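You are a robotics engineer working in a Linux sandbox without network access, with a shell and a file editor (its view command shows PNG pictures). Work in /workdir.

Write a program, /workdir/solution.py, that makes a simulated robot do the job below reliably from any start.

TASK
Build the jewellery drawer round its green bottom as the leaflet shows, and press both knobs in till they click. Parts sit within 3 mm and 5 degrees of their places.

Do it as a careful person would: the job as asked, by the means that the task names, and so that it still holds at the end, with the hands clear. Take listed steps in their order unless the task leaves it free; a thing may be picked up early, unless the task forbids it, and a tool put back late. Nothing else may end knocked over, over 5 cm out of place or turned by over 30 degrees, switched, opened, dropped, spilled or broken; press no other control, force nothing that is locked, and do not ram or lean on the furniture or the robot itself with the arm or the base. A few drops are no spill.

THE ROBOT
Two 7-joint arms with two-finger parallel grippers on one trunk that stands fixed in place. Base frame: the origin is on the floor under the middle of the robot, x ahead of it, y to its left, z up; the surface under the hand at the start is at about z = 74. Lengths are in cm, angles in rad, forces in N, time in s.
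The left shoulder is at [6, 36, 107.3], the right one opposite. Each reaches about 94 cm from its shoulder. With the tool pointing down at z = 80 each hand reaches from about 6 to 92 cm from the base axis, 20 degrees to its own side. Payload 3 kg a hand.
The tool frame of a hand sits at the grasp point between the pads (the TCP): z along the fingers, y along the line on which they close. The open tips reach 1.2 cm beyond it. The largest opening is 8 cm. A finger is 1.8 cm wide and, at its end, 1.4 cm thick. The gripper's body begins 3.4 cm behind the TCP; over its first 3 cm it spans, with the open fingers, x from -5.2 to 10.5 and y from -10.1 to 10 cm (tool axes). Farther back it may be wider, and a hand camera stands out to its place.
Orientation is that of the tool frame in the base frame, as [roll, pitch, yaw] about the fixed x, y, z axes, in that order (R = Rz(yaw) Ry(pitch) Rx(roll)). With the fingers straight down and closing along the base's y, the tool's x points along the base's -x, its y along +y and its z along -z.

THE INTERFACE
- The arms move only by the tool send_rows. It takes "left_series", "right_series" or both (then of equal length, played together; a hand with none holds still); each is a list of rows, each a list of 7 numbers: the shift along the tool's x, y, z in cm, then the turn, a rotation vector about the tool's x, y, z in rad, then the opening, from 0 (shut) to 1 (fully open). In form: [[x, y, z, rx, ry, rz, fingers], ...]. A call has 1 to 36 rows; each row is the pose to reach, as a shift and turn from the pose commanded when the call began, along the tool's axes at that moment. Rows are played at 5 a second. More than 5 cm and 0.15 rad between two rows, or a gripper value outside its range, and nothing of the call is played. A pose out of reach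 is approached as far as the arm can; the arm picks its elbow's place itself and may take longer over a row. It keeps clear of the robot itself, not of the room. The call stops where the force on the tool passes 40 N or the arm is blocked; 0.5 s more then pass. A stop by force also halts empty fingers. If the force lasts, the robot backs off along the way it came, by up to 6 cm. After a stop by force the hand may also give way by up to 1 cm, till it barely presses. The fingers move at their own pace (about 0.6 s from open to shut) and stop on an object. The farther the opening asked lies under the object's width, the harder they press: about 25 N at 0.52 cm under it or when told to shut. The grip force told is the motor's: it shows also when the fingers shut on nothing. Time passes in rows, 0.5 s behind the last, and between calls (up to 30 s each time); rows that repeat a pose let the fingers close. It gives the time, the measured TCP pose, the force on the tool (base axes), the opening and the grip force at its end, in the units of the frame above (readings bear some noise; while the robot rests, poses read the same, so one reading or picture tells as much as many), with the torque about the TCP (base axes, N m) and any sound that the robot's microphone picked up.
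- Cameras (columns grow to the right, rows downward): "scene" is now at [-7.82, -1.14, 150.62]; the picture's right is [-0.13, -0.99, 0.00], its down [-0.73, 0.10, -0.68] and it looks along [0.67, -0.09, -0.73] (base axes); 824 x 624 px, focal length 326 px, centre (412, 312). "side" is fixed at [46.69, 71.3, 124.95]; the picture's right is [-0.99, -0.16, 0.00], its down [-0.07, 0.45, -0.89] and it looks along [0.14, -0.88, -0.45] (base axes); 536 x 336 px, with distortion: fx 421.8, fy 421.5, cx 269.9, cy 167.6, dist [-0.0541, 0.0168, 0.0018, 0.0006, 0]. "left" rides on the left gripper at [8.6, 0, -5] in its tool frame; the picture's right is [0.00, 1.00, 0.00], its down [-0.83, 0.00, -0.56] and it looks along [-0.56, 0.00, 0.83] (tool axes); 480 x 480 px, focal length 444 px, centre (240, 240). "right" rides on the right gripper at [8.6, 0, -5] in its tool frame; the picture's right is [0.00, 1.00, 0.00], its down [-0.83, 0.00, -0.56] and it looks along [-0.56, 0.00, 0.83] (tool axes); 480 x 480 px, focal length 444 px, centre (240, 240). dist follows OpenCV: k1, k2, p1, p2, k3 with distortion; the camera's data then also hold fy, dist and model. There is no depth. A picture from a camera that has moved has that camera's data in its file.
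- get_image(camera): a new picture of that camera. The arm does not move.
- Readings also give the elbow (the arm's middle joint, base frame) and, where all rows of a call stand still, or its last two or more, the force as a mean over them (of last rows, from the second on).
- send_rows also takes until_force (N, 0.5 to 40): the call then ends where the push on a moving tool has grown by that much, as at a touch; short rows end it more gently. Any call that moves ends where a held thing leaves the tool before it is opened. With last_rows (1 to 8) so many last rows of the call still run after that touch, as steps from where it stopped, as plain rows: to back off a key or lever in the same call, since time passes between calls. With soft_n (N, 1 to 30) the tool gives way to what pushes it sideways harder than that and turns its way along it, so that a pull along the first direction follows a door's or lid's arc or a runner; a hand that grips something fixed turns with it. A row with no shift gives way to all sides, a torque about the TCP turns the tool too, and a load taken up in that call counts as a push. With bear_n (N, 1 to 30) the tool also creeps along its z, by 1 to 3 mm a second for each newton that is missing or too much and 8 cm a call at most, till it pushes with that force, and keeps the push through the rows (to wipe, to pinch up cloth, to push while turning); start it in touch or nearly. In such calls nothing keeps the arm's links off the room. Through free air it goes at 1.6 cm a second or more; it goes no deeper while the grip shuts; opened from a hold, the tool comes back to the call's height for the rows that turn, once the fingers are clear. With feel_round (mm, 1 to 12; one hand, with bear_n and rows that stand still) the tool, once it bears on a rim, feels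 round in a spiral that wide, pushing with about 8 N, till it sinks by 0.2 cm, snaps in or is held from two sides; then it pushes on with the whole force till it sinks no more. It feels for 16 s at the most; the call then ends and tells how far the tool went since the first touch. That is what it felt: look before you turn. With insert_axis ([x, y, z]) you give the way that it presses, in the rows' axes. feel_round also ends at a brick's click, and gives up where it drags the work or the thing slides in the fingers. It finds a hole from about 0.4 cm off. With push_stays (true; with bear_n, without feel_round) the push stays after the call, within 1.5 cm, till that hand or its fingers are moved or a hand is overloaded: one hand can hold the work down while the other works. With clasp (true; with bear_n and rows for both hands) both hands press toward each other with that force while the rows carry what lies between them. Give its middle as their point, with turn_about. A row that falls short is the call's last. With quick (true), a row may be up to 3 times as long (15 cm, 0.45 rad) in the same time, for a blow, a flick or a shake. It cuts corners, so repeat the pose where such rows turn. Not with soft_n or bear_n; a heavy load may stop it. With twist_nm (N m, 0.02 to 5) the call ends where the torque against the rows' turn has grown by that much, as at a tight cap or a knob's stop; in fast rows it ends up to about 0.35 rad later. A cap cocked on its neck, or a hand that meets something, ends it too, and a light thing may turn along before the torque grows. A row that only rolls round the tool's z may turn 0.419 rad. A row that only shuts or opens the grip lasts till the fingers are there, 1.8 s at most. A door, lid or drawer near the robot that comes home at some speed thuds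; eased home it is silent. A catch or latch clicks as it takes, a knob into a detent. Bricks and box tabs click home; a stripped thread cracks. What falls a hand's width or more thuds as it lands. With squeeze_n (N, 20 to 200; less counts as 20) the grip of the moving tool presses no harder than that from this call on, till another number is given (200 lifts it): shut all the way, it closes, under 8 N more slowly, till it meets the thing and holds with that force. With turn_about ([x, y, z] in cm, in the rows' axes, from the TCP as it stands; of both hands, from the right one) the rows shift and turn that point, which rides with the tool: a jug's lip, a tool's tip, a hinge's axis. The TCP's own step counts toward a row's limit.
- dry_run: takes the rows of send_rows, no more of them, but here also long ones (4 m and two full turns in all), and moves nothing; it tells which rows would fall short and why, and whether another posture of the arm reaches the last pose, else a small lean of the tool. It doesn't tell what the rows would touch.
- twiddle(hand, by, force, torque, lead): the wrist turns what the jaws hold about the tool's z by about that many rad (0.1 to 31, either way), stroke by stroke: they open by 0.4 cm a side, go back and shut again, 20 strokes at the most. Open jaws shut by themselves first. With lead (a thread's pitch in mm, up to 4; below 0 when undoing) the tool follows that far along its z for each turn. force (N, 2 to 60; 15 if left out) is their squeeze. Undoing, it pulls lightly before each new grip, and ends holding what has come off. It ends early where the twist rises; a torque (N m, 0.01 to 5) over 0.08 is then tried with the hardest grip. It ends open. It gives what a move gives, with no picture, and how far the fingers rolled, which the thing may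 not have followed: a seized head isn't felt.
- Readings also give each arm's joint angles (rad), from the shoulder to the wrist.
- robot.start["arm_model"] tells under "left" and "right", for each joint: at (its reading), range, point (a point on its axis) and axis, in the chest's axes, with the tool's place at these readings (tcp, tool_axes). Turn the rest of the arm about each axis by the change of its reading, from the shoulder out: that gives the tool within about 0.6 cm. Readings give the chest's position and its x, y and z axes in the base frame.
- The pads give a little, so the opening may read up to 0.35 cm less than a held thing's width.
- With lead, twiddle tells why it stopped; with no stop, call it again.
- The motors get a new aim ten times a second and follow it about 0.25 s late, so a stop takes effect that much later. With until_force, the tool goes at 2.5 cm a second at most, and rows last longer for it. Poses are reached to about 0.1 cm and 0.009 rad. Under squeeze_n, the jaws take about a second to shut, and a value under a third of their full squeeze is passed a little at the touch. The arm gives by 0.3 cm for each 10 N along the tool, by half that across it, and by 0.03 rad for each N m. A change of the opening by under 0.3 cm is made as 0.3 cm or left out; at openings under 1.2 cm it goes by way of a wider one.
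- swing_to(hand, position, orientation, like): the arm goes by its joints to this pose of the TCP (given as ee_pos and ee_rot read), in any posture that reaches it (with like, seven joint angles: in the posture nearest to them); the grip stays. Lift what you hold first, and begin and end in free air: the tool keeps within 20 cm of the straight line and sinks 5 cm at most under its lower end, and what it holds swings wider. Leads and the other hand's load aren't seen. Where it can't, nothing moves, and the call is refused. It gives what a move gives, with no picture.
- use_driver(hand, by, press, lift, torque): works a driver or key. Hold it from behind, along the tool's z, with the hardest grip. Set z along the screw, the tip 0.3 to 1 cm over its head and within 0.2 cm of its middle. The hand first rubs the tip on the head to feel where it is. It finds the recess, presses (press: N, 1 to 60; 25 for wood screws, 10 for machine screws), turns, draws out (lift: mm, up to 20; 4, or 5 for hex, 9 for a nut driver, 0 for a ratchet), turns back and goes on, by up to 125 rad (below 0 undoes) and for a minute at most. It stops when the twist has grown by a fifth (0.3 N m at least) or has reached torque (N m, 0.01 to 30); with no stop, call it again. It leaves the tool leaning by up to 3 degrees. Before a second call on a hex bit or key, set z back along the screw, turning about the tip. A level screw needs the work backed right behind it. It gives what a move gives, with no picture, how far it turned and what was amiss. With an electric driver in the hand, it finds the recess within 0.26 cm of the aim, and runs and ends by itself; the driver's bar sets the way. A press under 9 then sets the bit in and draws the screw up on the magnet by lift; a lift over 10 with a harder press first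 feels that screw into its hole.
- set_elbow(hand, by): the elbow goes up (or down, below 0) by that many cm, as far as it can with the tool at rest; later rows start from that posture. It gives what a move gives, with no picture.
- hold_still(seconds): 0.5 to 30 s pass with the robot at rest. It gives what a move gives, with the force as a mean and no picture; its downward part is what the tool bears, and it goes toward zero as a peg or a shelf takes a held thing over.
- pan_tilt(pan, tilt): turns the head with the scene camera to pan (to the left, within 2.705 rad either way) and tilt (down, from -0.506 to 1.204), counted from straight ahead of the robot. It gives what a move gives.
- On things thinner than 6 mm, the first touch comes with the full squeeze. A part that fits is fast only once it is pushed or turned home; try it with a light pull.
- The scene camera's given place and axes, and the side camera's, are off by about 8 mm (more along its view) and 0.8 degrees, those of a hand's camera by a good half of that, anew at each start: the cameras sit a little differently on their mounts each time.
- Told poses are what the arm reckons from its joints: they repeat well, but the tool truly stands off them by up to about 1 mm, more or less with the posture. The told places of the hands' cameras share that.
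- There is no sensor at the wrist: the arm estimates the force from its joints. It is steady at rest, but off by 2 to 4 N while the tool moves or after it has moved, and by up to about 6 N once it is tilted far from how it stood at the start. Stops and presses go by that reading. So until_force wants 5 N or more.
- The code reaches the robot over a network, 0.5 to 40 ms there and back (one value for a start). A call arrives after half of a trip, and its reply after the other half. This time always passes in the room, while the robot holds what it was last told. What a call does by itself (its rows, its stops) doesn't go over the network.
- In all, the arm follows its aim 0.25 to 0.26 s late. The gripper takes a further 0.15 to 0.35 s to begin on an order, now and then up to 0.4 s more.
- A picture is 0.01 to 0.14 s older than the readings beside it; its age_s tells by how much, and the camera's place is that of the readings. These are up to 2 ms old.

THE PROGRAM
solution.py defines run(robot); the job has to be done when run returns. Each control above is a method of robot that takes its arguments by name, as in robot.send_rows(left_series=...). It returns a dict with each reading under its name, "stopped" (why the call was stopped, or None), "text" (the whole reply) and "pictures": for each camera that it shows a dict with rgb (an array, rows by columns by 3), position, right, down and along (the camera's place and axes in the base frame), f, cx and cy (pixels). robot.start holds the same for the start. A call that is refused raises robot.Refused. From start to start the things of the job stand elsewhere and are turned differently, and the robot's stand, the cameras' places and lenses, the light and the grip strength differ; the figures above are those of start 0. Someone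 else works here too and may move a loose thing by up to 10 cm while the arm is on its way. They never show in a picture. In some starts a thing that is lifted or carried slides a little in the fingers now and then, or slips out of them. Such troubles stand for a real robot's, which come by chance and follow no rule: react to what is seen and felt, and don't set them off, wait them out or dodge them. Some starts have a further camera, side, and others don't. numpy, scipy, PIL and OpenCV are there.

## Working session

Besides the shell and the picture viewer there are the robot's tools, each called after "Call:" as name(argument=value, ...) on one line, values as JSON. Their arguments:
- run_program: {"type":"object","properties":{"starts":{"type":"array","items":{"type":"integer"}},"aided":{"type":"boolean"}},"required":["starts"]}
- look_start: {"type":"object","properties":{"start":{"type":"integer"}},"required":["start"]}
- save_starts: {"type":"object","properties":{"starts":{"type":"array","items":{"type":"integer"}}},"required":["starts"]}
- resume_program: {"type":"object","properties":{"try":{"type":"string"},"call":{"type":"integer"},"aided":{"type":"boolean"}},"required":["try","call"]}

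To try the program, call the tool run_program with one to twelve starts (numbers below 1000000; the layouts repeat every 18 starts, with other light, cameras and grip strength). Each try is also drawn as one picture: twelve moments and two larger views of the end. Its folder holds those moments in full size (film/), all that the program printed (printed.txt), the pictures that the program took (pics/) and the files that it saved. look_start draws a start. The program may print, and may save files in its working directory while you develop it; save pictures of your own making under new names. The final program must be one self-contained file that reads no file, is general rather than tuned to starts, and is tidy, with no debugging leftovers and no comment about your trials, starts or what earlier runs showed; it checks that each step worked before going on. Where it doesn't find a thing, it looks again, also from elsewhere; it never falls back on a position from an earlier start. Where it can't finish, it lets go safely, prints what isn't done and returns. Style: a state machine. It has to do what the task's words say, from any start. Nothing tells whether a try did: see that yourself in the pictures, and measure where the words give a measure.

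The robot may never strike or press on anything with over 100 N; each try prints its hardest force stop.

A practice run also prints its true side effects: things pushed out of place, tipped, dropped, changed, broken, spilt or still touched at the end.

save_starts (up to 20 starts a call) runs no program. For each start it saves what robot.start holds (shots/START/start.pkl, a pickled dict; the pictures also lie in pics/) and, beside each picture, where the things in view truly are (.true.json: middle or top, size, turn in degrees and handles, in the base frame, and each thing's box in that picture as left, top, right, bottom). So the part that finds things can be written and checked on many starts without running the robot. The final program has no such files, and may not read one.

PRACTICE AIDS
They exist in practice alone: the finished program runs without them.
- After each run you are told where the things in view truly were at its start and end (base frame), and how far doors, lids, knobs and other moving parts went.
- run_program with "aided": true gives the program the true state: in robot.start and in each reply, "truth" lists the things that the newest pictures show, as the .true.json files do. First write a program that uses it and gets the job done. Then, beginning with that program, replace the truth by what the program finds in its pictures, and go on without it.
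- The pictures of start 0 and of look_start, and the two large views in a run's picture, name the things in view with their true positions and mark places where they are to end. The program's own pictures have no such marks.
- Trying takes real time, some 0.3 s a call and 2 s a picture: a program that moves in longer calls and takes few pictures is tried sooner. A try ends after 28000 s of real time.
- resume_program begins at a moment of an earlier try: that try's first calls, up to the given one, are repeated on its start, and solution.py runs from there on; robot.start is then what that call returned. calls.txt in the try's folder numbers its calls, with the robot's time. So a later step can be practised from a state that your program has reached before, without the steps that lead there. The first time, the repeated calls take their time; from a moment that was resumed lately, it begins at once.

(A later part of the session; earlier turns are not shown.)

```bash
cd /workdir && cat dev/p0_math.py dev/p1_shapes.py
```

```text
"""Builds the jewellery drawer round its green bottom, in the order of the leaflet.

Every part has a solid model. The hand cameras are calibrated on a first survey, the models are
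found in the survey by colour and then fitted to the edges in close pictures: on the table, in
the fingers and in the drawer. A state machine fetches, fits and checks one part after another.

Lengths are in cm, angles in rad, forces in N; poses are 4 x 4 matrices.
"""
import collections
import copy
import enum
import functools
import itertools
import re
from dataclasses import dataclass, field, replace

import cv2
import numpy as np
from scipy import ndimage
from scipy.linalg import eigvalsh
from scipy.optimize import least_squares, linprog
from scipy.spatial import ConvexHull, cKDTree
from scipy.spatial.transform import Rotation

TABLE = 74.0
X, Y, Z = np.eye(3)


class Trouble(Exception):
    """A step did not work out; the text says what was seen or felt."""


class Lost(Trouble):
    """A thing is no longer where it is taken to be."""

    def __init__(self, thing, what):
        super().__init__(f"the {thing.kind} {what}")
        self.thing = thing


# ------------------------------------------------------------------------------------------ poses

def pose_of(position=(0, 0, 0), turn=(0, 0, 0)):
    pose = np.eye(4)
    pose[:3, :3] = Rotation.from_rotvec(turn).as_matrix()
    pose[:3, 3] = position
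    return pose


def shift(x=0.0, y=0.0, z=0.0):
    return pose_of((x, y, z))


def spin(axis, angle):
    return pose_of(turn=np.multiply(axis, angle))


def inverse(pose):
    return np.linalg.inv(pose)


def carry(pose, points):
    return np.asarray(points) @ pose[:3, :3].T + pose[:3, 3]


def turn_of(pose):
    return Rotation.from_matrix(pose[:3, :3]).as_rotvec()


def yaw_of(pose):
    return np.arctan2(pose[1, 0], pose[0, 0])


def wrap(angle):
    return (angle + np.pi) % (2 * np.pi) - np.pi


def norm(vectors):
    return np.linalg.norm(vectors, axis=-1)


def unit(vectors):
    return vectors / np.maximum(norm(vectors), 1e-9)[..., None]


def apart(first, second):
    """Distance and angle between two poses."""
    step = inverse(first) @ second
    return norm(step[:3, 3]), norm(turn_of(step))


def nudged(pose, step, centre):
    """The pose after a shift (step[:3]) and a turn (step[3:]) about a centre."""
    return pose_of(centre + step[:3], step[3:]) @ pose_of(np.negative(centre)) @ pose


def level(pose):
    return pose_of(pose[:3, 3], yaw_of(pose) * Z)


def read_off(table, key):
    """The values between the rows of a table, whose first column rises."""
    keys, *columns = np.transpose(table)
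    return np.array([np.interp(key, keys, column) for column in columns])


def mean_pose(poses):
    poses = np.array(poses)
    return pose_of(poses[:, :3, 3].mean(0), Rotation.from_matrix(poses[:, :3, :3]).mean().as_rotvec())


DOWN = spin(Y, np.pi)

# ----------------------------------------------------------------------------------------- shapes

COLOURS = {  # ranges of redness, blueness and brightness, of surfaces that face upward
    "mat": ((-0.06, 0.06), (-0.03, 0.04), (-0.8, 0.5)),
    "green": ((-0.2, 0.05), (-0.22, -0.11), (-0.8, 0.05)),
    "wood": ((0.2, 0.43), (-0.27, -0.08), (0.54, 1.2)),
    "tan": ((0.35, 0.44), (-0.3, -0.23), (0.25, 0.55)),
    "brown": ((0.48, 0.62), (-0.25, -0.12), (-0.35, 0.2)),
    "orange": ((0.56, 0.71), (-0.44, -0.3), (-0.05, 0.42)),
    "red": ((0.6, 1.3), (0.0, 0.18), (-0.7, 0.35)),
    "white": ((0.18, 0.36), (-0.1, 0.04), (0.0, 1.1)),
    "black": ((0.1, 0.5), (-0.18, 0.15), (-3.0, -0.75)),
}
TINTS = {  # the same, of surfaces in any light
    "green": ((-0.2, 0.1), (-0.25, -0.05), (-4, 2)),
    "wood": ((0.15, 0.52), (-0.33, -0.07), (-4, 2)),
    "tan": ((0.3, 0.52), (-0.36, -0.12), (-4, 2)),
    "brown": ((0.45, 0.7), (-0.34, -0.07), (-4, 0.6)),
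    "orange": ((0.57, 0.8), (-0.52, -0.18), (-4, 2)),
    "red": ((0.4, 1.3), (-0.02, 0.2), (-4, 2)),
    "white": ((-1, 1), (-1, 1), (-4, 2)),
    "black": ((0.05, 0.5), (-0.25, 0.1), (-4, -0.4)),
}


class Hull:
    """A convex solid."""

    def __init__(self, corners):
        self.corners = np.array(corners, float)
        planes = ConvexHull(self.corners).equations
        planes = planes[np.unique(planes.round(4) + 0.0, axis=0, return_index=True)[1]]
        self.normals, self.limits = planes[:, :3], -planes[:, 3]

    def distance(self, points):
        """How far points lie outside (roughly so off the edges); below zero they are inside."""
        return (points @ self.normals.T - self.limits).max(-1)

    def span(self, points, ways, grow=0.0):
        """Where the lines points + t * ways enter and leave the solid."""
        rate = ways @ self.normals.T
        rate = np.where(np.abs(rate) < 1e-9, 1e-9, rate)
        meet = (self.limits + grow - points @ self.normals.T) / rate
        return np.where(rate < 0, meet, -np.inf).max(-1), np.where(rate > 0, meet, np.inf).min(-1)

    def moved(self, pose):
        return Hull(carry(pose, self.corners))


def box(x, y, z):
    """A block; each extent is a (low, high) pair or a half width."""
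    return Hull(list(itertools.product(*[e if np.ndim(e) else (-e, e) for e in (x, y, z)])))


def loft(*sections):
    """The solid through level outlines, each given as (points, height)."""
    return Hull([(x, y, height) for outline, height in sections for x, y in outline])


def region(outline):
    """A part of the table with all that lies above and below it."""
    return loft((outline, 0), (outline, 2 * TABLE))


def ring(radius, half_x=0.0, half_y=0.0):
    """A circle, or a rectangle with round corners."""
    angles = (np.arange(16) + 0.5) * np.pi / 8
    return [(radius * np.cos(a) + half_x * np.sign(np.cos(a)),
             radius * np.sin(a) + half_y * np.sign(np.sin(a))) for a in angles]


def turned(*profile):
    """A round solid through (diameter, height) pairs."""
    return loft(*[(ring(0.505 * diameter), height) for diameter, height in profile])


def dovetail(neck, wide, depth, low=0.8, high=5.0):
    """A tapered dovetail with its neck at y = 0, widening toward +y."""
    def outline(less):
        return [(s * (w - less) / 2, y) for s in (-1, 1)
                for w, y in ((neck - (wide - neck) * 0.04 / depth, -0.04), (wide, depth))]
    return loft((outline(0.22), low), (outline(0.0), high))


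def facing(hull, x, y, angle):
    return hull.moved(shift(x, y) @ spin(Z, angle))


class Shape:
    """Convex solids less convex cuts; painted names the solids that have the colour, if not all."""

    def __init__(self, solids, cuts=(), colour="wood", bevel=0.0, painted=None):
        self.solids, self.cuts, self.colour, self.bevel = list(solids), list(cuts), colour, bevel
        self.painted = painted or self.solids
        self.corners = np.vstack([solid.corners for solid in self.solids])
        self.low, self.high = self.corners.min(0), self.corners.max(0)
        self.middle, self.size = (self.low + self.high) / 2, self.high - self.low
        self.bounds = box(*zip(self.low, self.high))

    def distance(self, points):
        return np.min([solid.distance(points) for solid in self.solids], axis=0)

    def contains(self, points):
        inside = self.distance(points) < 0
        for cut in self.cuts:
            inside &= cut.distance(points) > 0
        return inside

    def hides(self, points, eye):
        """Which of the points cannot be seen from the eye through this shape."""
        ways = unit(eye - points)
        enter, leave = self.bounds.span(points, ways)
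        near = np.flatnonzero((leave > enter) & (leave > 0) & (enter < norm(eye - points)))
        hidden = np.zeros(len(points), bool)
        if len(near):
            hollows = [cut.span(points[near], ways[near], 0.01) for cut in self.cuts]
            for solid in self.solids:
                enter, leave = solid.span(points[near], ways[near], -0.005)
                enter = np.maximum(enter, 0.0)
                struck = leave - enter > 0.03
                for start, end in hollows:
                    struck &= (start > enter) | (end < leave)
                hidden[near] |= struck
        return hidden

    def skin(self):
        """Points spread over the bounding block."""
        return wire([self.bounds], 0.7)

    def filling(self):
        """Points spread through the inside."""
        points = np.random.default_rng(0).uniform(self.low, self.high, (400, 3))
        return points[self.contains(points)]

    def centroid(self):
        points = np.random.default_rng(0).uniform(self.low, self.high, (20000, 3))
        return points[self.contains(points)].mean(0)

    def edges(self):
        """Rows of [point, tangent, normals of its two faces, their widths lost to a bevel]."""
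        faces = [(normal, limit, hull) for hull in self.solids + self.cuts
                 for normal, limit in zip(hull.normals, hull.limits)]
        quarters = np.array([(-1, -1), (-1, 1), (1, -1), (1, 1)])
        spacing = np.clip(self.size.max() / 30, 0.12, 0.35)
        rows = []
        for (first, limit1, hull1), (second, limit2, hull2) in itertools.combinations(faces, 2):
            if abs(first @ second) > 0.998:
                continue
            tangent = unit(np.cross(first, second))
            dual = np.linalg.inv([first, second, tangent])
            origin = dual @ [limit1, limit2, 0]
            starts, ends = zip(*[hull.span(origin, tangent, 1e-4) for hull in (hull1, hull2)])
            length = min(ends) - max(starts)
            if length < 0.1:
                continue
            count = int(max(np.ceil(length / spacing), min(4, length / 0.09)))
            points = origin + np.outer(max(starts) + length * (np.arange(count) + 0.5) / count, tangent)
            filled = self.contains(points[:, None] + 0.008 * unit(quarters @ dual.T[:2]))
            for point, fill in zip(points, filled):
                if fill.sum() in (1, 3):
                    ridge = fill.sum() == 1
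                    signs = -quarters[fill.argmax()] if ridge else quarters[fill.argmin()]
                    normals = [signs[0] * first, signs[1] * second]
                    bevel = self.bevel * (hull1 is hull2 is self.solids[0])
                    rows.append([point, tangent, *normals, *np.multiply(normals, bevel)])
        return np.array(rows)

    def tints(self):
        """For each edge, the lowest and highest hues that the surface beside it may have."""
        painted = np.min([solid.distance(self.edges[:, 0]) for solid in self.painted], axis=0) < 0.01
        return np.where(painted[:, None], np.ravel(TINTS[self.colour], "F"), np.ravel(TINTS["wood"], "F"))


def make_face():
    cuts = [box(9.7, (0.4, 1), (-1, 0.55))]
    for side in (-1, 1):
        cuts += [facing(dovetail(0.66, 0.98, 0.72, high=5.02), 9.8 * side, 0.8, np.pi),
                 facing(dovetail(0.64, 0.88, 0.52, high=5.02), 5.8 * side, -0.8, 0)]
        cuts += [facing(cut, 3.2 * side, 0.8, np.pi) for cut in GROOVE]
    return Shape([box(11.3, 0.8, (0, 5))], cuts, "brown", 0.08)


def make_side(inward):
    turn = inward * np.pi / 2
    cuts = [box((0.1 * inward, inward), (-7.0, 5.62), (-1, 0.55)),
            facing(dovetail(0.64, 0.88, 0.52, high=5.02), 0.5 * inward, 5.7, turn)]
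    cuts += [facing(cut, 0.5 * inward, -0.7, turn) for cut in GROOVE]
    tail = facing(dovetail(0.6, 0.96, 0.75), 0, -6.55, np.pi)
    return Shape([box(0.5, (-6.55, 7.3), (0, 5)), tail], cuts, "wood", 0.06)


def make_end():
    cuts = [box(9.3, (-1, -0.1), (-1, 0.55))]
    cuts += [facing(cut, u, -0.5, 0) for u in (-3.2, 3.2) for cut in GROOVE]
    tails = [facing(dovetail(0.6, 0.86, 0.55), 9.25 * side, 0, -side * np.pi / 2) for side in (-1, 1)]
    return Shape([box(9.25, 0.5, (0, 5))] + tails, cuts, "wood", 0.06)


def make_roll():
    arch = [(0.9 * np.cos(a), 1.8 + 0.9 * np.sin(a)) for a in np.linspace(0, np.pi, 9)]
    section = arch + [(-0.9, 0), (0.9, 0)]
    return Shape([Hull([(x, y, z) for x in (-2.85, 2.85) for y, z in section])], colour="red")


def make_pillow():
    rounded = [(ring(0.7 * np.cos(a), 0.6, 1.75), 2.95 + 0.7 * np.sin(a)) for a in (0, 0.45, 0.9, 1.35)]
    cushion = loft((ring(0.7, 0.6, 1.75), 0.3), *rounded)
    return Shape([cushion, box(2.85, 2.75, (0, 0.4))], colour="red", painted=[cushion])


def make_bottom():
    felt = box(9.25, 5.85, (0.4, 0.52))
    return Shape([felt, box(9.65, 6.25, (0, 0.5))], colour="green", painted=[felt])


def make_leaflet():
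    def prism(*section):
        return Hull([(x, y, z) for x in (-21.2, 21.2) for y, z in section])
    return Shape([prism((0, 0), (15.2, 26.4), (26, 0))], colour="white",
                 painted=[prism((0, 0), (4, 7), (4, 0))])


def make_pull():
    outline = [(side * x, y) for side in (-1, 1) for x, y in ((0.6, -1), (0.8, -0.6), (0.3, 0.5))]
    tail = facing(dovetail(0.6, 0.84, 0.5, low=0, high=4.2), 0, 0.5, 0)
    return Shape([loft((outline, 0), (outline, 4.2)), tail])


def make_fingers(gap):
    """The fingers in the tool frame, two solids each."""
    def section(side, half, thick, depth):
        return [(x, side * (gap / 2 + y)) for x in (-half, half) for y in (0, thick)], depth
    return [loft(*[section(side, *size) for size in sizes]) for side in (-1, 1)
            for sizes in ([(0.65, 1.4, 1.15), (0.9, 1.4, 0.85), (0.9, 1.4, -0.6)],
                          [(0.9, 1.4, -0.55), (1.05, 2.5, -2.2), (1.05, 2.6, -3.4)])]


def wire(solids, spacing):
    """Points along all lines between the corners of each solid."""
    lines = [np.linspace(a, b, 2 + int(norm(b - a) / spacing))
             for solid in solids for a, b in itertools.combinations(solid.corners, 2)]
    points = np.vstack(lines)
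    return points[np.unique(np.rint(points * 2 / spacing), axis=0, return_index=True)[1]]


PALM = [Hull([(s * x, y, -h) for s in (-1, 1) for x, h in ((1.85, 3.4), (2.3, 4.5), (2.3, 10.5))
              for y in (-10.2, 10.2)]),
        Hull([(x, y, -h) for x, h in ((9.4, 4.9), (10.6, 6.5), (7, 4.9), (2, 6), (2, 9), (9, 8.5))
              for y in (-1.4, 1.4)]),
        box((-5.2, -2), 1.6, (-8, -4.5))]
WRIST = [box(4.5, 4.5, (-14, -10)), box(6, 6, (-28, -14))]


@functools.lru_cache(maxsize=None)
def hand_points(gap):
    """Points all over the hand in the tool frame, and the room that each of them needs."""
    groups = [wire(make_fingers(gap), 0.35), wire(PALM, 0.9), wire(WRIST, 2.5)]
    return np.vstack(groups), np.repeat([0.08, 0.35, 1.0], [len(group) for group in groups])


GROOVE = [box(0.34, (-0.1, 0.33), (0.3, 5.1))]
SHAPES = {
    "bottom": make_bottom(),
    "face": make_face(),
    "left side": make_side(1),
    "right side": make_side(-1),
    "end": make_end(),
    "long divider": Shape([box(9.6, 0.3, (0, 2.5))],
                          [box((u - 0.34, u + 0.34), 1, (1.25, 3)) for u in (-3.2, 3.2)], "orange", 0.05),
    "short divider": Shape([box(0.3, 6.2, (0, 2.5))], [box(1, 0.34, (-1, 1.25))], "orange", 0.05),
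    "roll": make_roll(),
    "pillow": make_pillow(),
    "cover": Shape([box(3.3, 2.75, (0.6, 1.0)), box(2.825, 2.725, (0, 0.7))], [turned((0.65, -1), (0.65, 2))]),
    "knob": Shape([turned((1.05, 0.76), (1.3, 0.98), (1.3, 1.87)), turned((1.05, 0.6), (1.05, 0.78)),
                   turned((0.35, 0), (0.55, 0.1), (0.55, 0.62))], colour="black"),
    "pull": make_pull(),
    "stand": Shape([box(4, 1.5, (0, 1.15))],
                   [box((x - 0.37, x + 0.37), 0.37, (0.3, 2)) for x in (-2.5, 2.5)], "tan"),
    "leaflet": make_leaflet(),
}
LIKE_TURNED = {"bottom": 2, "long divider": 2, "short divider": 2, "roll": 2, "pillow": 2, "cover": 2, "knob": 8}
GYRATION = 6.2  # the mean radius at which the bottom rubs on the mat
HOLES = [shift(x, 0, 0.55) for x in (-2.5, 2.5)]  # where a knob sits in the stand
STANDING, RACKED = shift(z=TABLE), shift(z=TABLE + 0.3)
LYING = shift(z=TABLE + 0.65) @ spin(Y, np.pi / 2 + 0.025) @ shift(z=-1.425)


@dataclass(eq=False)
class Thing:
    """A steady thing rests flat at a known height; failures are the (arm, grip) pairs that did not work."""
    kind: str
    pose: np.ndarray
    shape: Shape = None
    steady: bool = True
    failures: list = field(default_factory=list)

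    def __post_init__(self):
        self.shape, self.home = self.shape or SHAPES[self.kind], self.pose

    @property
    def middle(self):
        return carry(self.pose, self.shape.middle)

    @property
    def upright(self):
        return self.pose[2, 2] > 0.95

    @property
    def skin(self):
        return carry(self.pose, self.shape.skin)

    @property
    def corners(self):
        return carry(self.pose, self.shape.corners)

    def distance(self, points):
        return self.shape.distance(carry(inverse(self.pose), points))

    def overlap(self, other):
        """The share of this thing that lies inside another."""
        return np.mean(other.distance(carry(self.pose, self.shape.filling)) < 0)


def room(points, scene, margins=0.0):
    """The least distance from points to the things of a scene, less each point's margin."""
    least = 4.0
    margins = np.broadcast_to(margins, len(points))
    for thing in scene:
        local = carry(inverse(thing.pose), points)
        near = (abs(local - thing.shape.middle) - thing.shape.size / 2).max(1) - margins < least
        if near.any():
            least = min(least, (thing.shape.distance(local[near]) - margins[near]).min())
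    return least


def surface(points, scene):
    """The height of the table or of what stands on it, under each of the points."""
    heights = np.full(len(points), TABLE)
    for thing in scene:
        local = carry(inverse(thing.pose), points * [1, 1, 0])
        for solid in thing.shape.solids:
            enter, leave = solid.span(local, thing.pose[2, :3])
            heights = np.where(leave > enter, np.maximum(heights, leave), heights)
    return heights


def hand_room(tool, gap, scene):
    """How much room the hand has to spare at a pose; below zero it would touch something."""
    points, margins = hand_points(round(min(gap, 8), 1))
    points = carry(tool, points)
    return min(room(points, scene, margins), (points[:, 2] - margins).min() + 0.1 - TABLE)



def on_table(shape, pose):
    """The pose lowered till the shape meets the table, with its centroid over the origin."""
    x, y, _ = carry(pose, shape.centroid)
    return shift(-x, -y, TABLE - carry(pose, shape.corners)[:, 2].min()) @ pose


def tipping(shape, stance, way=None):
    """How far a shape on the table can be tilted, toward one side or toward any, and still fall back."""
    corners = carry(stance, shape.corners) - carry(stance, shape.centroid)
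    rim = ConvexHull(corners[corners[:, 2] < corners[:, 2].min() + 0.04, :2], qhull_options="QJ").equations
    share = 1 if way is None else np.maximum(rim[:, :2] @ way[:2], 1e-6)
    return np.arctan2((-rim[:, 2] / share).min(), -corners[:, 2].min())


@functools.lru_cache(maxsize=None)
def stances(kind):
    """The ways in which a kind of thing can come to rest on the table, the most upright first."""
    shape = SHAPES[kind]
    if kind in ("knob", "bottom"):
        return [LYING, on_table(shape, DOWN)] if kind == "knob" else [STANDING]
    found = [on_table(shape, STANDING)]
    for normal in sorted(Hull(shape.corners).normals, key=lambda normal: normal[2]):
        axis = np.cross(normal, -Z)
        stance = on_table(shape, spin(unit(axis) if norm(axis) > 1e-3 else X, np.arccos(np.clip(-normal[2], -1, 1))))
        alike = [stance[2, :3] * [sign, sign, 1] for sign in (1, -1)[:LIKE_TURNED.get(kind, 1)]]
        top_heavy = normal[2] > 0.9 and shape.size[2] > shape.size.min()
        if (tipping(shape, stance) > 0.11 and not top_heavy
                and max(up @ other[2, :3] for up in alike for other in found) < 0.99):
            found.append(stance)
    return found


def settled(shape, pose, scene):
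    """The pose that a shape takes when it is let down on the table and on what stands there."""
    points = wire(shape.solids, 0.6)
    for _ in range(2):
        centre = carry(pose, shape.centroid)
        levers = carry(pose, points) - centre
        above = centre[2] + levers[:, 2] - surface(centre + levers - 0.3 * unit(levers), scene)
        rise, slope_x, slope_y = linprog([1, 0, 0], -np.c_[np.ones(len(levers)), levers[:, :2]], above,
                                         bounds=[(None, None), (-0.5, 0.5), (-0.5, 0.5)]).x
        pose = nudged(pose, np.r_[0, 0, rise, np.arctan([slope_y, -slope_x]), 0], centre)
    return pose
```

```bash
cd /workdir && cat dev/p2_vision.py
```

```text
# ----------------------------------------------------------------------------------------- vision

TIP = np.array([0.9, 0, 1.03])  # between the fingertips, on the camera's side
HUES = np.array([[1, -1, 0], [0, -1, 1], [1 / 3] * 3], np.float32).T


def likeness(hues, low, high):
    """How well hues keep within their ranges, from 0 to 1."""
    beyond = np.maximum(np.maximum(low - hues, hues - high), 0) / np.float32([0.05, 0.03, 0.08])
    return np.exp(-0.5 * (beyond * beyond).sum(-1))


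def sample(image, pixels):
    """The image's values at an array of pixel positions."""
    flat = np.asarray(pixels, np.float32).reshape(-1, 2)
    padded = np.vstack([flat, np.zeros((-len(flat) % 1024, 2), np.float32)]).reshape(-1, 1024, 2)
    values = cv2.remap(image, padded, None, cv2.INTER_LINEAR, borderMode=cv2.BORDER_REPLICATE)
    return values.reshape(-1, *image.shape[2:])[:len(flat)].reshape(*pixels.shape[:-1], *image.shape[2:])


class View:
    """A picture of a hand camera, with the place that it was taken from."""

    def __init__(self, picture, arm):
        self.arm, self.tool, self.told = arm, arm.pose, told_pose(picture)
        self.rgb = np.ascontiguousarray(picture["rgb"], np.uint8)
        self.focal = picture["f"]
        self.centre = np.array([picture["cx"], picture["cy"]]) - 0.5
        self.fingers = Thing("fingers", arm.pose, Shape(make_fingers(arm.gap)))
        self.load = self.fingers

    @property
    def camera(self):
        return self.told @ self.arm.correction

    def smooth(self):
        return cv2.GaussianBlur(self.rgb.astype(np.float32), (0, 0), 0.7)

    def project(self, points):
        """Pixel positions and depths of points."""
        local = carry(inverse(self.camera), points)
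        depth = np.maximum(local[..., 2], 1e-3)
        return self.centre + self.focal * local[..., :2] / depth[..., None], depth

    def shows(self, pixels, margin=3):
        return ((pixels > margin) & (pixels < np.array(self.rgb.shape[1::-1]) - 1 - margin)).all(-1)

    def clear(self):
        """Mask of the pixels that the fingers leave free."""
        mask = np.ones(self.rgb.shape[:2], np.uint8)
        for solid in self.fingers.shape.solids:
            pixels = self.project(carry(self.tool, solid.corners))[0]
            cv2.fillConvexPoly(mask, cv2.convexHull(pixels.astype(np.int32)), 0)
        return cv2.erode(mask, np.ones((25, 25), np.uint8))

    def hues(self):
        """Redness, blueness and brightness of each pixel, as logarithms relative to the mat."""
        colours = np.log(self.smooth + 4)
        red, green, blue = colours.transpose(2, 0, 1)
        mat = (green - red > 0.14) & (blue - red > 0.14) & (green - blue < 0.12) & (self.clear > 0)
        if mat.sum() > 8000:
            self.arm.mat = np.median(colours[mat], axis=0)
        return (colours - self.arm.mat.astype(np.float32)) @ HUES

    def likeness(self, colour):
        """How well each pixel fits a colour."""
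        low, high = np.array(COLOURS[colour], np.float32).T
        return np.maximum(likeness(self.hues, low, high), (self.smooth[..., 1] > 238) & (high[2] > 1))

    def outline(self, things, scene):
        """The edge points of things that show here: rows of point, tangent, tints and a silhouette flag."""
        eye = self.camera[:3, 3]
        found = []
        for thing in things:
            edges = thing.shape.edges @ thing.pose[:3, :3].T
            point, tangent, first, second, bevel1, bevel2 = edges.transpose(1, 0, 2)
            point = point + thing.pose[:3, 3]
            sight = unit(eye - point)
            front1, front2 = (first * sight).sum(1), (second * sight).sum(1)
            rim = (front1 > 0) != (front2 > 0)
            crease = (front1 > 0) & (front2 > 0) & ((first * second).sum(1) < 0.8)
            share = np.where(rim, (front1 > 0) == (front1 + front2 > 0), 0.5)[:, None]
            inset = point - share * bevel1 - (1 - share) * bevel2
            keep = (rim | crease) & self.shows(self.project(point)[0]) & (abs((tangent * sight).sum(1)) < 0.97)
            tangent = tangent * np.copysign(1, (np.cross(sight, tangent) * (first + second)).sum(1))[:, None]
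            found.append(np.c_[point, inset, tangent, thing.shape.tints, rim][keep])
        found = np.vstack(found)
        for other in {*things, *scene, self.fingers, self.load}:
            back = inverse(other.pose)
            found = found[~other.shape.hides(carry(back, found[:, :3]), carry(back, eye))]
        return found[:, 3:]

    def motion(self, trace):
        """Where edge points show, the way across their edges, and how their shifts move them that way."""
        pixels, depth = self.project(trace[:, :3])
        across = unit(self.project(trace[:, :3] + 0.01 * trace[:, 3:6])[0] - pixels)[:, ::-1] * [1, -1]
        local = np.c_[across, -(across * (pixels - self.centre)).sum(1) / self.focal]
        return pixels, across, (local * (self.focal / depth)[:, None]) @ self.camera[:3, :3].T

    def profiles(self, trace, radius):
        """From -radius to radius pixels across edge points: slope, contrast and how well the colour suits."""
        pixels, across, _ = self.motion(trace)
        grid = (pixels[:, None, None] + across[:, None, None] * np.arange(-radius - 3, radius + 4)[:, None, None]
                + (across[:, ::-1] * [1, -1])[:, None, None] * np.array([-2.0, 0.0, 2.0])[:, None])
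        colours = sample(self.smooth, grid).mean(2)
        slope = norm(colours[:, 4:-2] - colours[:, 2:-4])
        suits = likeness(sample(self.hues, grid).mean(2), trace[:, None, 6:9], trace[:, None, 9:12])
        suits = np.maximum(suits, (colours.max(2) > 245) & (trace[:, 11:12] > 1))
        suits = np.minimum(suits[:, :-6], np.maximum(suits[:, 6:], trace[:, 12:]))
        return slope, slope / (20 + norm(colours[:, 3:-3])), 0.2 + 0.8 * suits


def freedom(shifts, turns, axes=np.eye(4)):
    """The spread of a pose as six twists, the two loosest shifts first.

    shifts and turns are standard deviations along and about the x, y and z of the given axes.
    """
    twists = np.kron(np.eye(2), axes[:3, :3]) * np.r_[shifts, turns]
    return twists[:, [*np.argsort(shifts)[::-1], 3, 4, 5]]


def resting(place, yaw, height=0.06):
    """The freedom of a thing that stands on a level surface."""
    return freedom((place, place, min(height, 0.9 * place)), (1e-5, 1e-5, yaw))


class Fit:
    """Moves a rigid group of things till its edges lie on those in the views.

    support is the share of the edges that are seen where they should be; weakest is that share
    among the edges that pin down the least certain of the loose shifts; doubt is the greatest
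    share of missing edges among those that pin down one.
    """

    CONTRAST = 0.05

    def __init__(self, things, views, spread, scene=()):
        self.things, self.views, self.spread, self.scene = things, views, spread, scene
        self.start = [thing.pose for thing in things]
        self.centre = np.mean([thing.middle for thing in things], axis=0)
        self.support = self.weakest = self.doubt = 0.0
        self.set(np.zeros(6))
        if self.count >= 12:
            self.set(self.search())
            for width in (2.5, 1.6, 1.2, 1.0):
                self.set(self.refine(width), trace=False)

    def set(self, amounts, trace=True):
        before = self.things[0].pose
        self.amounts, self.step = amounts, self.spread @ amounts
        for thing, start in zip(self.things, self.start):
            thing.pose = nudged(start, self.step, self.centre)
        if trace:
            traces = [(view, view.outline(self.things, self.scene)) for view in self.views]
            self.traces = [pair for pair in traces if len(pair[1])]
            self.count = sum(len(trace) for _, trace in traces)
        else:
            step = self.things[0].pose @ inverse(before)
            for _, trace in self.traces:
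                trace[:, :3], trace[:, 3:6] = carry(step, trace[:, :3]), trace[:, 3:6] @ step[:3, :3].T

    def gradient(self, view, trace):
        """How many pixels each edge point moves for each freedom, and for each cm across its edge."""
        motion = view.motion(trace)[2]
        return np.c_[motion, np.cross(trace[:, :3] - self.centre - self.step[:3], motion)] @ self.spread, norm(motion)

    def search(self):
        """Tries a grid over the two loose shifts and that other freedom which moves the edges most."""
        traces = [(view, trace[::max(1, self.count // 500)]) for view, trace in self.traces]
        slopes = np.vstack([self.gradient(view, trace)[0] for view, trace in traces])
        ranges = 2.5 * np.percentile(abs(slopes), 95, axis=0)
        loose = [0, 1, 2 + ranges[2:].argmax()]
        slopes, ranges = slopes[:, loose], ranges[loose]
        steps = np.clip(np.ceil(ranges / 1.5), 1, 9).astype(int)
        radius = int(min(2.5 * abs(slopes).sum(1).max() + 4, 120))
        _, contrast, suits = np.hstack([view.profiles(trace, radius) for view, trace in traces])
        peaks = suits * (contrast >= ndimage.maximum_filter1d(contrast, 3)) * contrast / (contrast + 2 * self.CONTRAST)
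        blur = max(1.2, 0.5 * (ranges / steps).max())
        reach = np.arange(-int(2.5 * blur), int(2.5 * blur) + 1)
        merit = np.max([np.roll(peaks, k, 1) * np.exp(-0.5 * (k / blur) ** 2) for k in reach], axis=0)
        grid = np.array(list(itertools.product(*[np.linspace(-2.5, 2.5, 2 * n + 1) for n in steps])))
        columns = np.clip(np.rint(grid @ slopes.T).astype(int) + radius, 0, 2 * radius)
        scores = merit[np.arange(len(merit)), columns].mean(1) - 0.002 * (grid ** 2).sum(1)
        return grid[scores.argmax()] @ np.eye(6)[loose]

    def refine(self, width):
        """One robust least-squares step on the edges that lie within some widths."""
        if not self.traces:
            return self.amounts
        gradient, pixels = map(np.concatenate, zip(*[self.gradient(view, trace) for view, trace in self.traces]))
        slope, contrast, suits = np.hstack([view.profiles(trace, 10) for view, trace in self.traces])
        scale = np.minimum(width * np.maximum(pixels / 30, 1.0), 4.0)
        peak = (slope[:, 1:-1] >= slope[:, :-2]) & (slope[:, 1:-1] > slope[:, 2:])
        nearness = np.exp(-0.5 * (np.arange(-9, 10) / scale[:, None]) ** 2)
        rows, best = np.arange(len(slope)), 1 + (peak * np.sqrt(contrast * suits)[:, 1:-1] * nearness).argmax(1)
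        before, top, after = (slope[rows, best + k] for k in (-1, 0, 1))
        offset = best - 10 + np.clip(0.5 * (after - before) / np.maximum(2 * top - before - after, 1e-6), -1, 1)
        strength = contrast[rows, best] ** 2 / (contrast[rows, best] ** 2 + self.CONTRAST ** 2)
        hit = suits[rows, best] * strength * np.exp(-0.5 * (offset / scale) ** 2)
        weighted = gradient.T * hit / (6 * (0.4 ** 2 + (0.012 * pixels) ** 2))
        shifts = gradient[:, :2] / pixels[:, None] / norm(self.spread[:, :2].T)
        self.support = hit.mean()
        self.weakest = eigvalsh(shifts.T * hit @ shifts, shifts.T @ shifts + 0.2 * np.eye(2))[0]
        self.doubt = eigvalsh(shifts.T * (1 - hit) @ shifts, shifts.T @ shifts + 0.2 * np.eye(2))[1]
        return self.amounts + np.linalg.solve(np.eye(6) + weighted @ gradient, weighted @ offset - self.amounts)

    def pixels_from(self, pose):
        """How far the edges have moved in the first picture, at the most, since the first thing had a pose."""
        view, trace = self.traces[0]
        pixels, across, _ = view.motion(trace)
        before = view.project(carry(pose @ inverse(self.things[0].pose), trace[:, :3]))[0]
        return abs(((pixels - before) * across).sum(1)).max()

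    def ground(self):
        """Puts the things back at the height that they are known to have."""
        for thing in self.things:
            thing.pose = shift(z=-self.step[2]) @ thing.pose
        return self

    def undo(self):
        for thing, start in zip(self.things, self.start):
            thing.pose = start


def refit(thing, views, scene, reach, lengthwise=0.0):
    """Measures a thing that lies within about the reach of its pose, or some more along its length."""
    size = thing.shape.size
    length = thing.pose[:3, size.argmax()]
    axes, turn = spin(Z, np.arctan2(length[1], length[0])), min(2.5 * reach / size.max(), 0.2)
    along = max(reach, lengthwise * norm(length[:2]))
    if thing.steady:
        return Fit([thing], views, freedom((along, reach, min(0.09, 0.9 * reach)), (1e-5, 1e-5, turn), axes), scene).ground()
    roll, less = min(1.5 * reach / np.median(size), 0.2), 0.3 * reach
    for shifts, turns in (((along, reach, less), (0.3 * roll, 0.3 * turn, turn)),
                          ((0.9 * less, less, reach), (roll, 0.3 * turn, 0.3 * turn)),
                          ((less, 0.9 * less, reach), (0.3 * turn, turn, 0.3 * turn)),
                          ((less, less, 0.9 * less), (0.3 * roll, 0.3 * turn, 0.3 * turn))):
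        fit = Fit([thing], views, freedom(shifts, turns, axes), scene)
    return fit


def shared_features(views):
    """Rows of two views' numbers and the rays along which their cameras see the same feature."""
    sift, matcher = cv2.SIFT_create(nfeatures=900, contrastThreshold=0.015), cv2.BFMatcher()
    features = []
    for view in views:
        spots, marks = sift.detectAndCompute(cv2.cvtColor(view.rgb, cv2.COLOR_RGB2GRAY), view.clear)
        pixels = np.array([spot.pt for spot in spots]).reshape(-1, 2) - 0.25
        features.append((np.c_[(pixels - view.centre) / view.focal, np.ones(len(spots))], marks))
    pairs = []
    for i, j in itertools.combinations(range(len(views)), 2):
        if min(len(features[i][0]), len(features[j][0])) > 2:
            pairs += [(i, j, *features[i][0][best.queryIdx], *features[j][0][best.trainIdx])
                      for best, next_best in matcher.knnMatch(features[i][1], features[j][1], k=2)
                      if best.distance < 0.72 * next_best.distance]
    return np.array(pairs)


def fingertip_ray(views):
    """The ray along which a camera sees the point between its fingertips, or None if they are not made out."""
    view = copy.copy(views[0])
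    view.smooth = np.mean([other.smooth for other in views], axis=0)
    half = view.arm.gap / 2
    plates = [box((0.87, TIP[0]), (s * (half + 0.93), s * (half + 1.43)), (-0.55, TIP[2])) for s in (-1, 1)]
    tips = view.fingers = view.load = Thing("fingertips", view.tool, Shape(plates, colour="white"))
    fit = Fit([tips], [view], freedom((0.3, 0.35, 0.1), (1e-5, 1e-5, 0.002), view.camera))
    LOG.write(f"  TIPS {fit.support:.2f} {fit.step.round(2)} {turn_of(view.arm.correction) * 50} {view.arm.correction[:3, 3]}\n")  # DEV
    return unit(carry(inverse(view.camera) @ tips.pose, TIP)) if fit.support > 0.4 else None


def calibrate(arm, views):
    """Finds how the camera truly sits on the hand, from features that the views share and from the fingertips."""
    pairs = shared_features(views)
    if len(pairs) < 60:
        raise Trouble(f"the {arm.name} camera shows too little to be calibrated")
    first, second = pairs[:, :2].astype(int).T
    told, focal = np.array([view.told for view in views]), views[0].focal

    def misses(values, scale, tip_ray):
        correction = pose_of(values[:3], values[3:] / 50)
        cameras = told @ correction
        ray1 = np.einsum("nij,nj->ni", cameras[first, :3, :3], pairs[:, 2:5])
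        ray2 = np.einsum("nij,nj->ni", cameras[second, :3, :3], pairs[:, 5:8])
        base = unit(cameras[first, :3, 3] - cameras[second, :3, 3])
        plane1, plane2 = np.cross(base, ray1), np.cross(base, ray2)
        miss = focal * (plane1 * ray2).sum(1) / np.hypot(norm(plane1), norm(plane2))
        tip_miss = [] if tip_ray is None else unit(carry(inverse(arm.mount @ correction), TIP)) - tip_ray
        return np.r_[miss / np.hypot(miss, scale), 0.3 * values, np.multiply(tip_miss, 2 * focal)]

    values = np.zeros(6)
    for anchored in (False, True, True):
        tip_ray = fingertip_ray(views) if anchored else None
        for scale in (10, 4, 1.5, 0.8):
            values = least_squares(misses, values, args=(scale, tip_ray)).x
        arm.correction = pose_of(values[:3], values[3:] / 50)


class Finder:
    """Looks for things in a set of views, by their colour seen from above and then by their edges."""

    CORNER, CELL, CELLS = np.array([20.0, -68.0]), 0.25, (368, 544)

    def __init__(self, views, area=None):
        self.views, self.layers, self.likenesses = views, {}, {}
        self.area = self.find_mat() if area is None else area

    def layer(self, colour, height):
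        """A map of how much a level plane shows a colour, averaged over the views."""
        height = round(height * 3) / 3
        if (colour, height) not in self.layers:
            cells = np.indices(self.CELLS).transpose(1, 2, 0) * self.CELL + self.CORNER
            points = np.dstack([cells, np.full(self.CELLS, height)]).astype(np.float32)
            if colour not in self.likenesses:
                self.likenesses = {colour: [np.dstack([view.likeness(colour) * view.clear, view.clear])
                                            for view in self.views]}
            total = np.zeros((*self.CELLS, 2), np.float32)
            for view, likeness in zip(self.views, self.likenesses[colour]):
                pixels = view.project(points)[0].astype(np.float32)
                steepness = unit(view.camera[:3, 3] - points)[..., 2:]
                total += cv2.remap(likeness, pixels, None, cv2.INTER_LINEAR) * steepness ** 4
            self.layers[colour, height] = total[..., 0] / np.maximum(total[..., 1], 0.05)
        return self.layers[colour, height]

    def find_mat(self):
        """The region that the work mat covers."""
        labels, count = ndimage.label(ndimage.binary_opening(self.layer("mat", TABLE) > 0.6, iterations=3))
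        if not count:
            raise Trouble("the work mat is not in sight")
        cells = np.argwhere(labels == 1 + np.bincount(labels.ravel())[1:].argmax())
        return region(cv2.boxPoints(cv2.minAreaRect(np.float32(cells * self.CELL + self.CORNER))))

    def guesses(self, shape, stance, scene, count):
        """The best poses by colour alone, with their scores; the stance tells the way up and the height."""
        tops, rings, centre = top_view(shape, stance)
        level = np.median(tops[:, 2])
        pitch = 1 if np.ptp(tops[:, :2], axis=0).min() < 3 else 2
        seeds = cv2.blur(self.layer(shape.colour, level), (3, 3)) > 0.25
        cells = np.argwhere(seeds[::pitch, ::pitch]) * pitch
        places = np.c_[cells * self.CELL + self.CORNER, np.full(len(cells), level - 0.15)]
        free = self.area.distance(places) < (3.5 if shape.size.max() < 30 else -10)
        for thing in scene:
            free &= thing.distance(places) > 0
        cells, places = cells[free], places[free]
        yaws = np.arange(0, 2 * np.pi, np.clip(0.3 / norm(tops[:, :2]).max(), 0.025, 0.3))
        scores = np.zeros((len(yaws), len(cells)), np.float32)
        for points, weight in ((tops, 1 / len(tops)), (rings, -1 / len(rings))):
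            for x, y, z in points:
                layer = np.pad(self.layer(shape.colour, z), 100)
                offsets = complex(x, y) * np.exp(1j * yaws) / self.CELL + (100 + 100j)
                flat = np.rint(offsets.real).astype(int) * layer.shape[1] + np.rint(offsets.imag).astype(int)
                scores += weight * layer.ravel()[flat[:, None] + cells @ [layer.shape[1], 1]]
        best, guesses = scores.max(0), []
        while len(guesses) < count and best.max(initial=0) > 0.15:
            k = best.argmax()
            pose = shift(*places[k, :2]) @ spin(Z, yaws[scores[:, k].argmax()]) @ shift(*-centre) @ stance
            guesses.append((best[k], pose))
            best[shape.distance(carry(inverse(pose), places)) < 0.6] = 0
        return guesses

    def find(self, kinds, stance, scene):
        """The best match for any of the kinds, which share one outline, and how sure it is."""
        best, merit = None, 0
        for score, pose in self.guesses(SHAPES[kinds[0]], stance, scene, 3):
            if score > merit:
                under = [*carry(pose, SHAPES[kinds[0]].middle)[:2], TABLE + 0.25]
                if any(other.kind == "bottom" and other.distance(under) < 0 for other in scene):
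                    pose = shift(z=0.5) @ pose
                thing, support = best_turn(kinds, pose, self.views, scene)
                if score * support > merit and all(thing.overlap(other) < 0.3 for other in scene):
                    best, merit = thing, score * support
        return best, merit

    def sightings(self, kind, scene):
        """Poses at which a kind's colour shows, in any stance and also on top of things; the best first."""
        shape, found = SHAPES[kind], []
        for stance, height in itertools.product(stances(kind), (0, 1.3, 3, 5)):
            found += [(score, pose) for score, pose in self.guesses(shape, shift(z=height) @ stance, scene, 3)
                      if surface(carry(pose, shape.skin), scene).max() > TABLE + height - 0.9]
        return [pose for _, pose in sorted(found, key=lambda pair: -pair[0])]

    def match(self, kind, poses, berths, scene):
        """The best match and its edges' support: right in one of the berths, or let down from one of the poses."""
        shape, matches = SHAPES[kind], []
        for berth in berths:
            thing = Thing(kind, berth)
            matches.append((thing, refit(thing, self.views, scene, 0.15).support + 0.05))
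        for pose in poses:
            rest = settled(shape, pose, scene)
            floor = surface(carry(pose, [shape.centroid]), scene)[0]
            flat = shift(z=floor - carry(pose, shape.corners)[:, 2].min()) @ pose
            matches.append(best_turn([kind], flat, self.views, scene, floor < TABLE + 0.6))
            if max(apart(rest, flat)) > 0.1:
                matches.append(best_turn([kind], rest, self.views, scene, False))
        matches = [pair for pair in matches if all(pair[0].overlap(other) < 0.45 for other in scene)]
        return max(matches, key=lambda pair: pair[1] - 0.05 * (not pair[0].steady), default=(None, 0.0))


def top_view(shape, stance):
    """Points on a shape's coloured top and in a ring round it, about their centre; that centre."""
    solids = [solid.moved(stance) for solid in shape.painted]
    corners = np.vstack([solid.corners[:, :2] for solid in solids])
    low, high = corners.min(0), corners.max(0)
    grid = np.mgrid[low[0] - 1:high[0] + 1:0.11, low[1] - 1:high[1] + 1:0.11].reshape(2, -1).T
    spans = [solid.span(np.c_[grid, np.zeros(len(grid))], Z) for solid in solids]
    heights = np.max([np.where(leave > enter, leave, 0) for enter, leave in spans], axis=0)
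    tops = np.c_[grid, heights][heights > 0]
    gaps, nearest = cKDTree(tops[:, :2]).query(grid, distance_upper_bound=0.7)
    around = (gaps > 0.3) & (gaps < 0.7)
    centre, chooser, chosen = (low + high) / 2, np.random.default_rng(0), []
    rings = np.c_[grid[around], tops[nearest[around], 2]]
    for points in (tops, rings[shape.distance(carry(inverse(stance), rings)) > 0]):
        points = points - [*centre, 0]
        odds = 0.1 + (norm(points[:, :2]) / norm(points[:, :2]).max()) ** 8
        chosen.append(chooser.choice(points, 70, p=odds / odds.sum()))
    return *chosen, centre


def best_turn(kinds, pose, views, scene, steady=True):
    """Fits the kinds at the turns that look alike; gives the best thing and its edges' support."""
    upright = pose[2, 2] > 0.8
    turns = 9 if kinds[0] == ("pull" if upright else "knob") else 1 if upright and kinds[0] in LIKE_TURNED else 2
    fits = []
    for kind, k in itertools.product(kinds, range(turns)):
        shape = SHAPES[kind]
        normal = pose[:3, np.abs(pose[2, :3]).argmax()]
        axis = Z if steady else normal * np.sign(normal[2])
        start = nudged(pose, np.r_[0, 0, 0, 2 * np.pi * k / turns * axis], carry(pose, shape.middle))
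        fits.append(refit(Thing(kind, start, steady=steady), views, scene, 0.2 if steady else 0.3, shape.size.max() / 40))
    best = max(fits, key=lambda fit: fit.support)
    return best.things[0], best.support
```

```bash
cd /workdir && cat dev/p3_arm.py
```

```text
# ------------------------------------------------------------------------------------------- arms

class Load:
    """A thing in the fingers. pose is its pose in the tool frame; seen is the same as pictures have it."""

    PIVOT = (0, 0, 0.4)

    def __init__(self, thing, grip, origin, view, scene):
        self.thing, self.grip, self.origin, self.width = thing, grip, origin, view.arm.gap
        self.size = thing.shape.size.max()
        off = inverse(view.tool) @ thing.pose @ grip.tool
        thing.pose = view.tool @ pose_of(off[:3, 3] * [1, 0, 1], turn_of(off) * Y) @ inverse(grip.tool)
        fit = Fit([thing], [view], freedom((0.08, 0.04, 0.05), (0.002, 0.003, 0.002), view.tool), scene)
        if thing.steady and grip.square:
            fit.ground()
        self.pose = self.first = self.seen = inverse(view.tool) @ thing.pose
        for _ in range(2):
            self.seen, fit = self.measure(view, scene, self.seen, 0.08, 0.08, 0.1 / self.size)
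        self.support, self.count = fit.support, fit.count

    def measure(self, view, scene, start, sideways, down, swing):
        """Fits the thing with the freedom that it has: it can slide between the pads and swing about their middle."""
        probe = Thing(self.thing.kind, view.tool @ start)
        spread = freedom((sideways, 0.015, down), (0.002, swing, 0.002), view.tool)
        spread[:3] += np.cross(spread[3:].T, probe.middle - carry(view.tool, self.PIVOT)).T
        fit = Fit([probe], [view], spread, [other for other in scene if other is not self.thing])
        return inverse(view.tool) @ probe.pose, fit

    def watch(self, view, scene, drops=(0.6, 1.2)):
        """Follows the thing if it has slid, swung or dropped some way in the fingers; tells whether it has."""
        still = self.measure(view, scene, self.seen, 0.02, 0.02, 0.003)[1]
        self.count = max(self.count, still.count)
        if still.support > 0.93 * self.support and still.weakest > 0.3:
            return False
        far = min(0.4, 0.08 * self.size)
        starts = [(0, 0, (0.25 * far, 0.75 * far, 0.15 / self.size), 0.04), (0, 0, (far, far, 0.05), 0.04)]
        if self.size > 3:
            starts += [(0, swing, (0.03, 0.03, 0.025), 0) for swing in np.linspace(-0.6, 0.6, 13)]
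            starts += [(drop, swing, (0.2, 0.15, 0.035), 0.1)
                       for drop in drops for swing in np.linspace(-0.6, 0.6, 9)]
        options, present = [], still.support + 0.25 * (still.weakest + 1 - still.doubt)
        for drop, swing, spread, handicap in starts:
            seen, fit = self.measure(view, scene, nudged(self.seen, np.r_[drop * Z, swing * Y], self.PIVOT), *spread)
            if handicap and fit.weakest > 0.25:
                seen, fit = self.measure(view, scene, seen, 0.1, 0.1, 0.3 / self.size)
            if fit.weakest > 0.25 and fit.count > 0.5 * self.count and fit.pixels_from(view.tool @ self.seen) > 6:
                options.append((fit.support + 0.5 * fit.weakest - present - handicap, seen))
        gain, seen = max(options, key=lambda option: option[0], default=(0, None))
        if gain < 0.125:
            return False
        slide = norm(carry(seen, self.thing.shape.corners) - carry(self.seen, self.thing.shape.corners)).max()
        print(f"the {self.thing.kind} has moved {slide:.2f} cm in the fingers")
        self.pose, self.seen = seen @ inverse(self.seen) @ self.pose, seen
        return True


class Arm:
    """One arm with its gripper and its camera."""

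    FLANGE, WRIST_OFFSET, SPAN = 20.68, 8.8, 71.9
    ROLL_RANGE = 2.65

    def __init__(self, robot, name):
        self.robot, self.name = robot, name
        self.side = 1 if name == "left" else -1
        self.shoulder = np.array([6.0, 36.0 * self.side, 107.3])
        self.rest = shift(52, 50 * self.side, 106) @ DOWN
        self.clicks, self.load = 0, None
        self.read(robot.start)
        self.aim, self.opening = self.pose, min(self.gap, 8.0)
        self.mount = inverse(self.pose) @ told_pose(robot.start["pictures"][name])
        self.correction = np.eye(4)
        self.mat = np.log([87, 116, 117])

    def read(self, reply):
        turn = Rotation.from_euler("xyz", reply[self.name + "_ee_rot"]).as_rotvec()
        self.pose = pose_of(reply[self.name + "_ee_pos"], turn)
        self.gap = reply[self.name + "_finger_gap"]
        self.joints, self.stop = reply[self.name + "_joint angles"], reply.get("stopped")
        self.clicks += bool(re.search("heard:.*(snap|click)", reply.get("text", "")))

    def look(self):
        return View(self.robot.get_image(camera=self.name)["pictures"][self.name], self)

    def hand(self):
        """The hand as an obstacle."""
        return Thing("hand", self.pose, Shape(make_fingers(self.gap) + PALM + WRIST))

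    def aiming(self, target, distance, yaw=0.0, slant=0.0):
        """The tool pose at which the camera looks at a point, slanting ahead from straight down."""
        camera = (pose_of(target) @ spin(Z, yaw) @ spin(Y, np.pi - slant) @ spin(Z, np.pi / 2)
                  @ shift(z=-distance))
        return camera @ inverse(self.mount)

    def bearings(self, pose):
        """The tool's turn about the vertical, unwound to suit the wrist; its lean; the wrist's roll."""
        rotation = Rotation.from_matrix((pose @ DOWN)[:3, :3])
        _, _, z, w = rotation.as_quat()
        wrist = carry(pose, [0, 0, -self.FLANGE]) - self.shoulder
        middle = np.arctan2(wrist[1], wrist[0]) - self.side * np.pi / 4
        roll = wrap(2 * np.arctan2(z, w) - middle)
        lean = (Rotation.from_rotvec(-(middle + roll) * Z) * rotation).as_rotvec()
        return middle + roll, lean, roll

    def slack(self, pose):
        """How far within the arm's reach a pose lies; below zero it is out of reach."""
        wrist = carry(inverse(pose), self.shoulder) + [0, 0, self.FLANGE]
        stretch = np.hypot(norm(wrist[:2]) - self.WRIST_OFFSET, wrist[2])
        roll = self.bearings(pose)[2]
        return min(self.SPAN - 1.2 - stretch, stretch - 26, 20 * (self.ROLL_RANGE - abs(roll)))

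    def between(self, start, goal, stride=4.0, turn=0.12):
        """Evenly spaced poses after start up to goal."""
        (yaw0, lean0, _), (yaw1, lean1, _) = self.bearings(start), self.bearings(goal)
        if apart(start, goal)[1] < 0.3:
            yaw1 = yaw0 + wrap(yaw1 - yaw0)
        way = goal[:3, 3] - start[:3, 3]
        angle = np.hypot(yaw1 - yaw0, norm(lean1 - lean0))
        count = int(np.ceil(max(norm(way) / stride, angle / turn, 1) - 1e-6))
        return [pose_of(start[:3, 3] + t * way, (yaw0 + t * (yaw1 - yaw0)) * Z)
                @ pose_of(turn=lean0 + t * (lean1 - lean0)) @ DOWN
                for t in np.arange(1, count + 1) / count]

    def rows(self, poses):
        """The rows that lead through poses, with the turns kept continuous past half a turn."""
        rows, last = [], np.zeros(3)
        for step in inverse(self.aim) @ poses:
            turn = turn_of(step)
            last = min(turn, turn - 2 * np.pi * unit(turn), key=lambda option: norm(option - last))
            rows.append([*step[:3, 3], *last, self.opening / 8])
        return {self.name + "_series": np.array(rows).tolist()}

    def reaches(self, other, *goals):
        """Whether the robot's dry run gets to the goals in turn, once the other arm is out of the way."""
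        away = [other.aim] if other.load else other.between(other.aim, other.rest, 25, 0.6)
        poses, keys = [self.aim] * len(away), set()
        for goal in goals:
            poses += self.between(poses[-1], goal, 25, 0.6)
            keys.add(len(poses))
        try:
            reply = self.robot.dry_run(**self.rows(poses), **other.rows(away + away[-1:] * (len(poses) - len(away))))
        except self.robot.Refused:
            return True
        short = re.search(self.name + r" hand would fall short: row ([\d, ]+)", reply["text"])
        return not short or not keys & set(map(int, re.findall(r"\d+", short[1])))

    def play(self, poses, **options):
        """Runs through the poses; tells whether the arm got to the last without a stop."""
        for first in range(0, len(poses), 36):
            chunk = poses[first:first + 36]
            reply = self.robot.send_rows(**self.rows(chunk), **options)
            self.read(reply)
            short = "out of reach" in reply["text"]
            self.aim = self.pose if self.stop or short else chunk[-1]
            if self.load and (self.gap < 0.5 * self.load.width or "left the tool" in (self.stop or "")):
                load, self.load = self.load, None
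                load.thing.pose = self.pose @ load.pose
                raise Lost(load.thing, "has slipped out of the fingers")
            distance, angle = apart(self.pose, chunk[-1])
            if self.stop or (short and (distance > 0.3 or angle > 0.03)):
                return False
        return True

    def move(self, *goals, stride=4.0, dwell=1, **options):
        poses, start = [], self.aim
        for goal in goals:
            poses += self.between(start, goal, stride, min(0.12, 0.05 * stride + 0.01))
            start = goal
        return self.play(poses + [start] * dwell, **options)

    def go(self, *goals, **options):
        """A move through free air, which must not be cut short."""
        if not self.move(*goals, **options):
            raise Trouble(f"the {self.name} arm did not get there: {self.stop or 'out of reach'}")

    def untwist(self):
        """Swings the arm into its plain posture, at its place of rest."""
        angles = Rotation.from_matrix(self.rest[:3, :3]).as_euler("xyz")
        plain = [0.3 * self.side, -0.1, 0.0, 2.3, 0.0, 1.0, 0.3 * self.side]
        self.read(self.robot.swing_to(hand=self.name, position=self.rest[:3, 3].tolist(),
                                      orientation=angles.tolist(), like=plain))
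        self.aim = self.pose if self.stop else self.rest

    def feel(self, *goals, force=7, stride=0.2):
        """A slow move that ends at a touch; tells whether there was one."""
        return not self.move(*goals, stride=stride, until_force=force)

    def trim(self):
        """Lets the next move make up for half of the present error, other than in height."""
        error = self.pose @ inverse(self.aim)
        step = np.r_[(self.pose[:3, 3] - self.aim[:3, 3]) * [1, 1, 0], turn_of(error)]
        self.aim = nudged(self.aim, 0.55 * step, self.aim[:3, 3])

    def settle(self, goal, points, within=0.045):
        """Goes to a pose and corrects till the points (tool frame) are level with their places."""
        self.go(goal, stride=0.6)
        for _ in range(4):
            if norm((carry(self.pose, points) - carry(goal, points))[:, :2]).max() < within:
                break
            self.trim()
            self.go(goal)

    def grip(self, opening, **options):
        self.load, self.opening = None, float(np.clip(opening, 0, 8))
        self.play([self.aim] * 6, **options)


def told_pose(picture):
    axes = np.array([picture["right"], picture["down"], picture["along"]]).T
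    return pose_of(picture["position"], Rotation.from_matrix(axes).as_rotvec())
```

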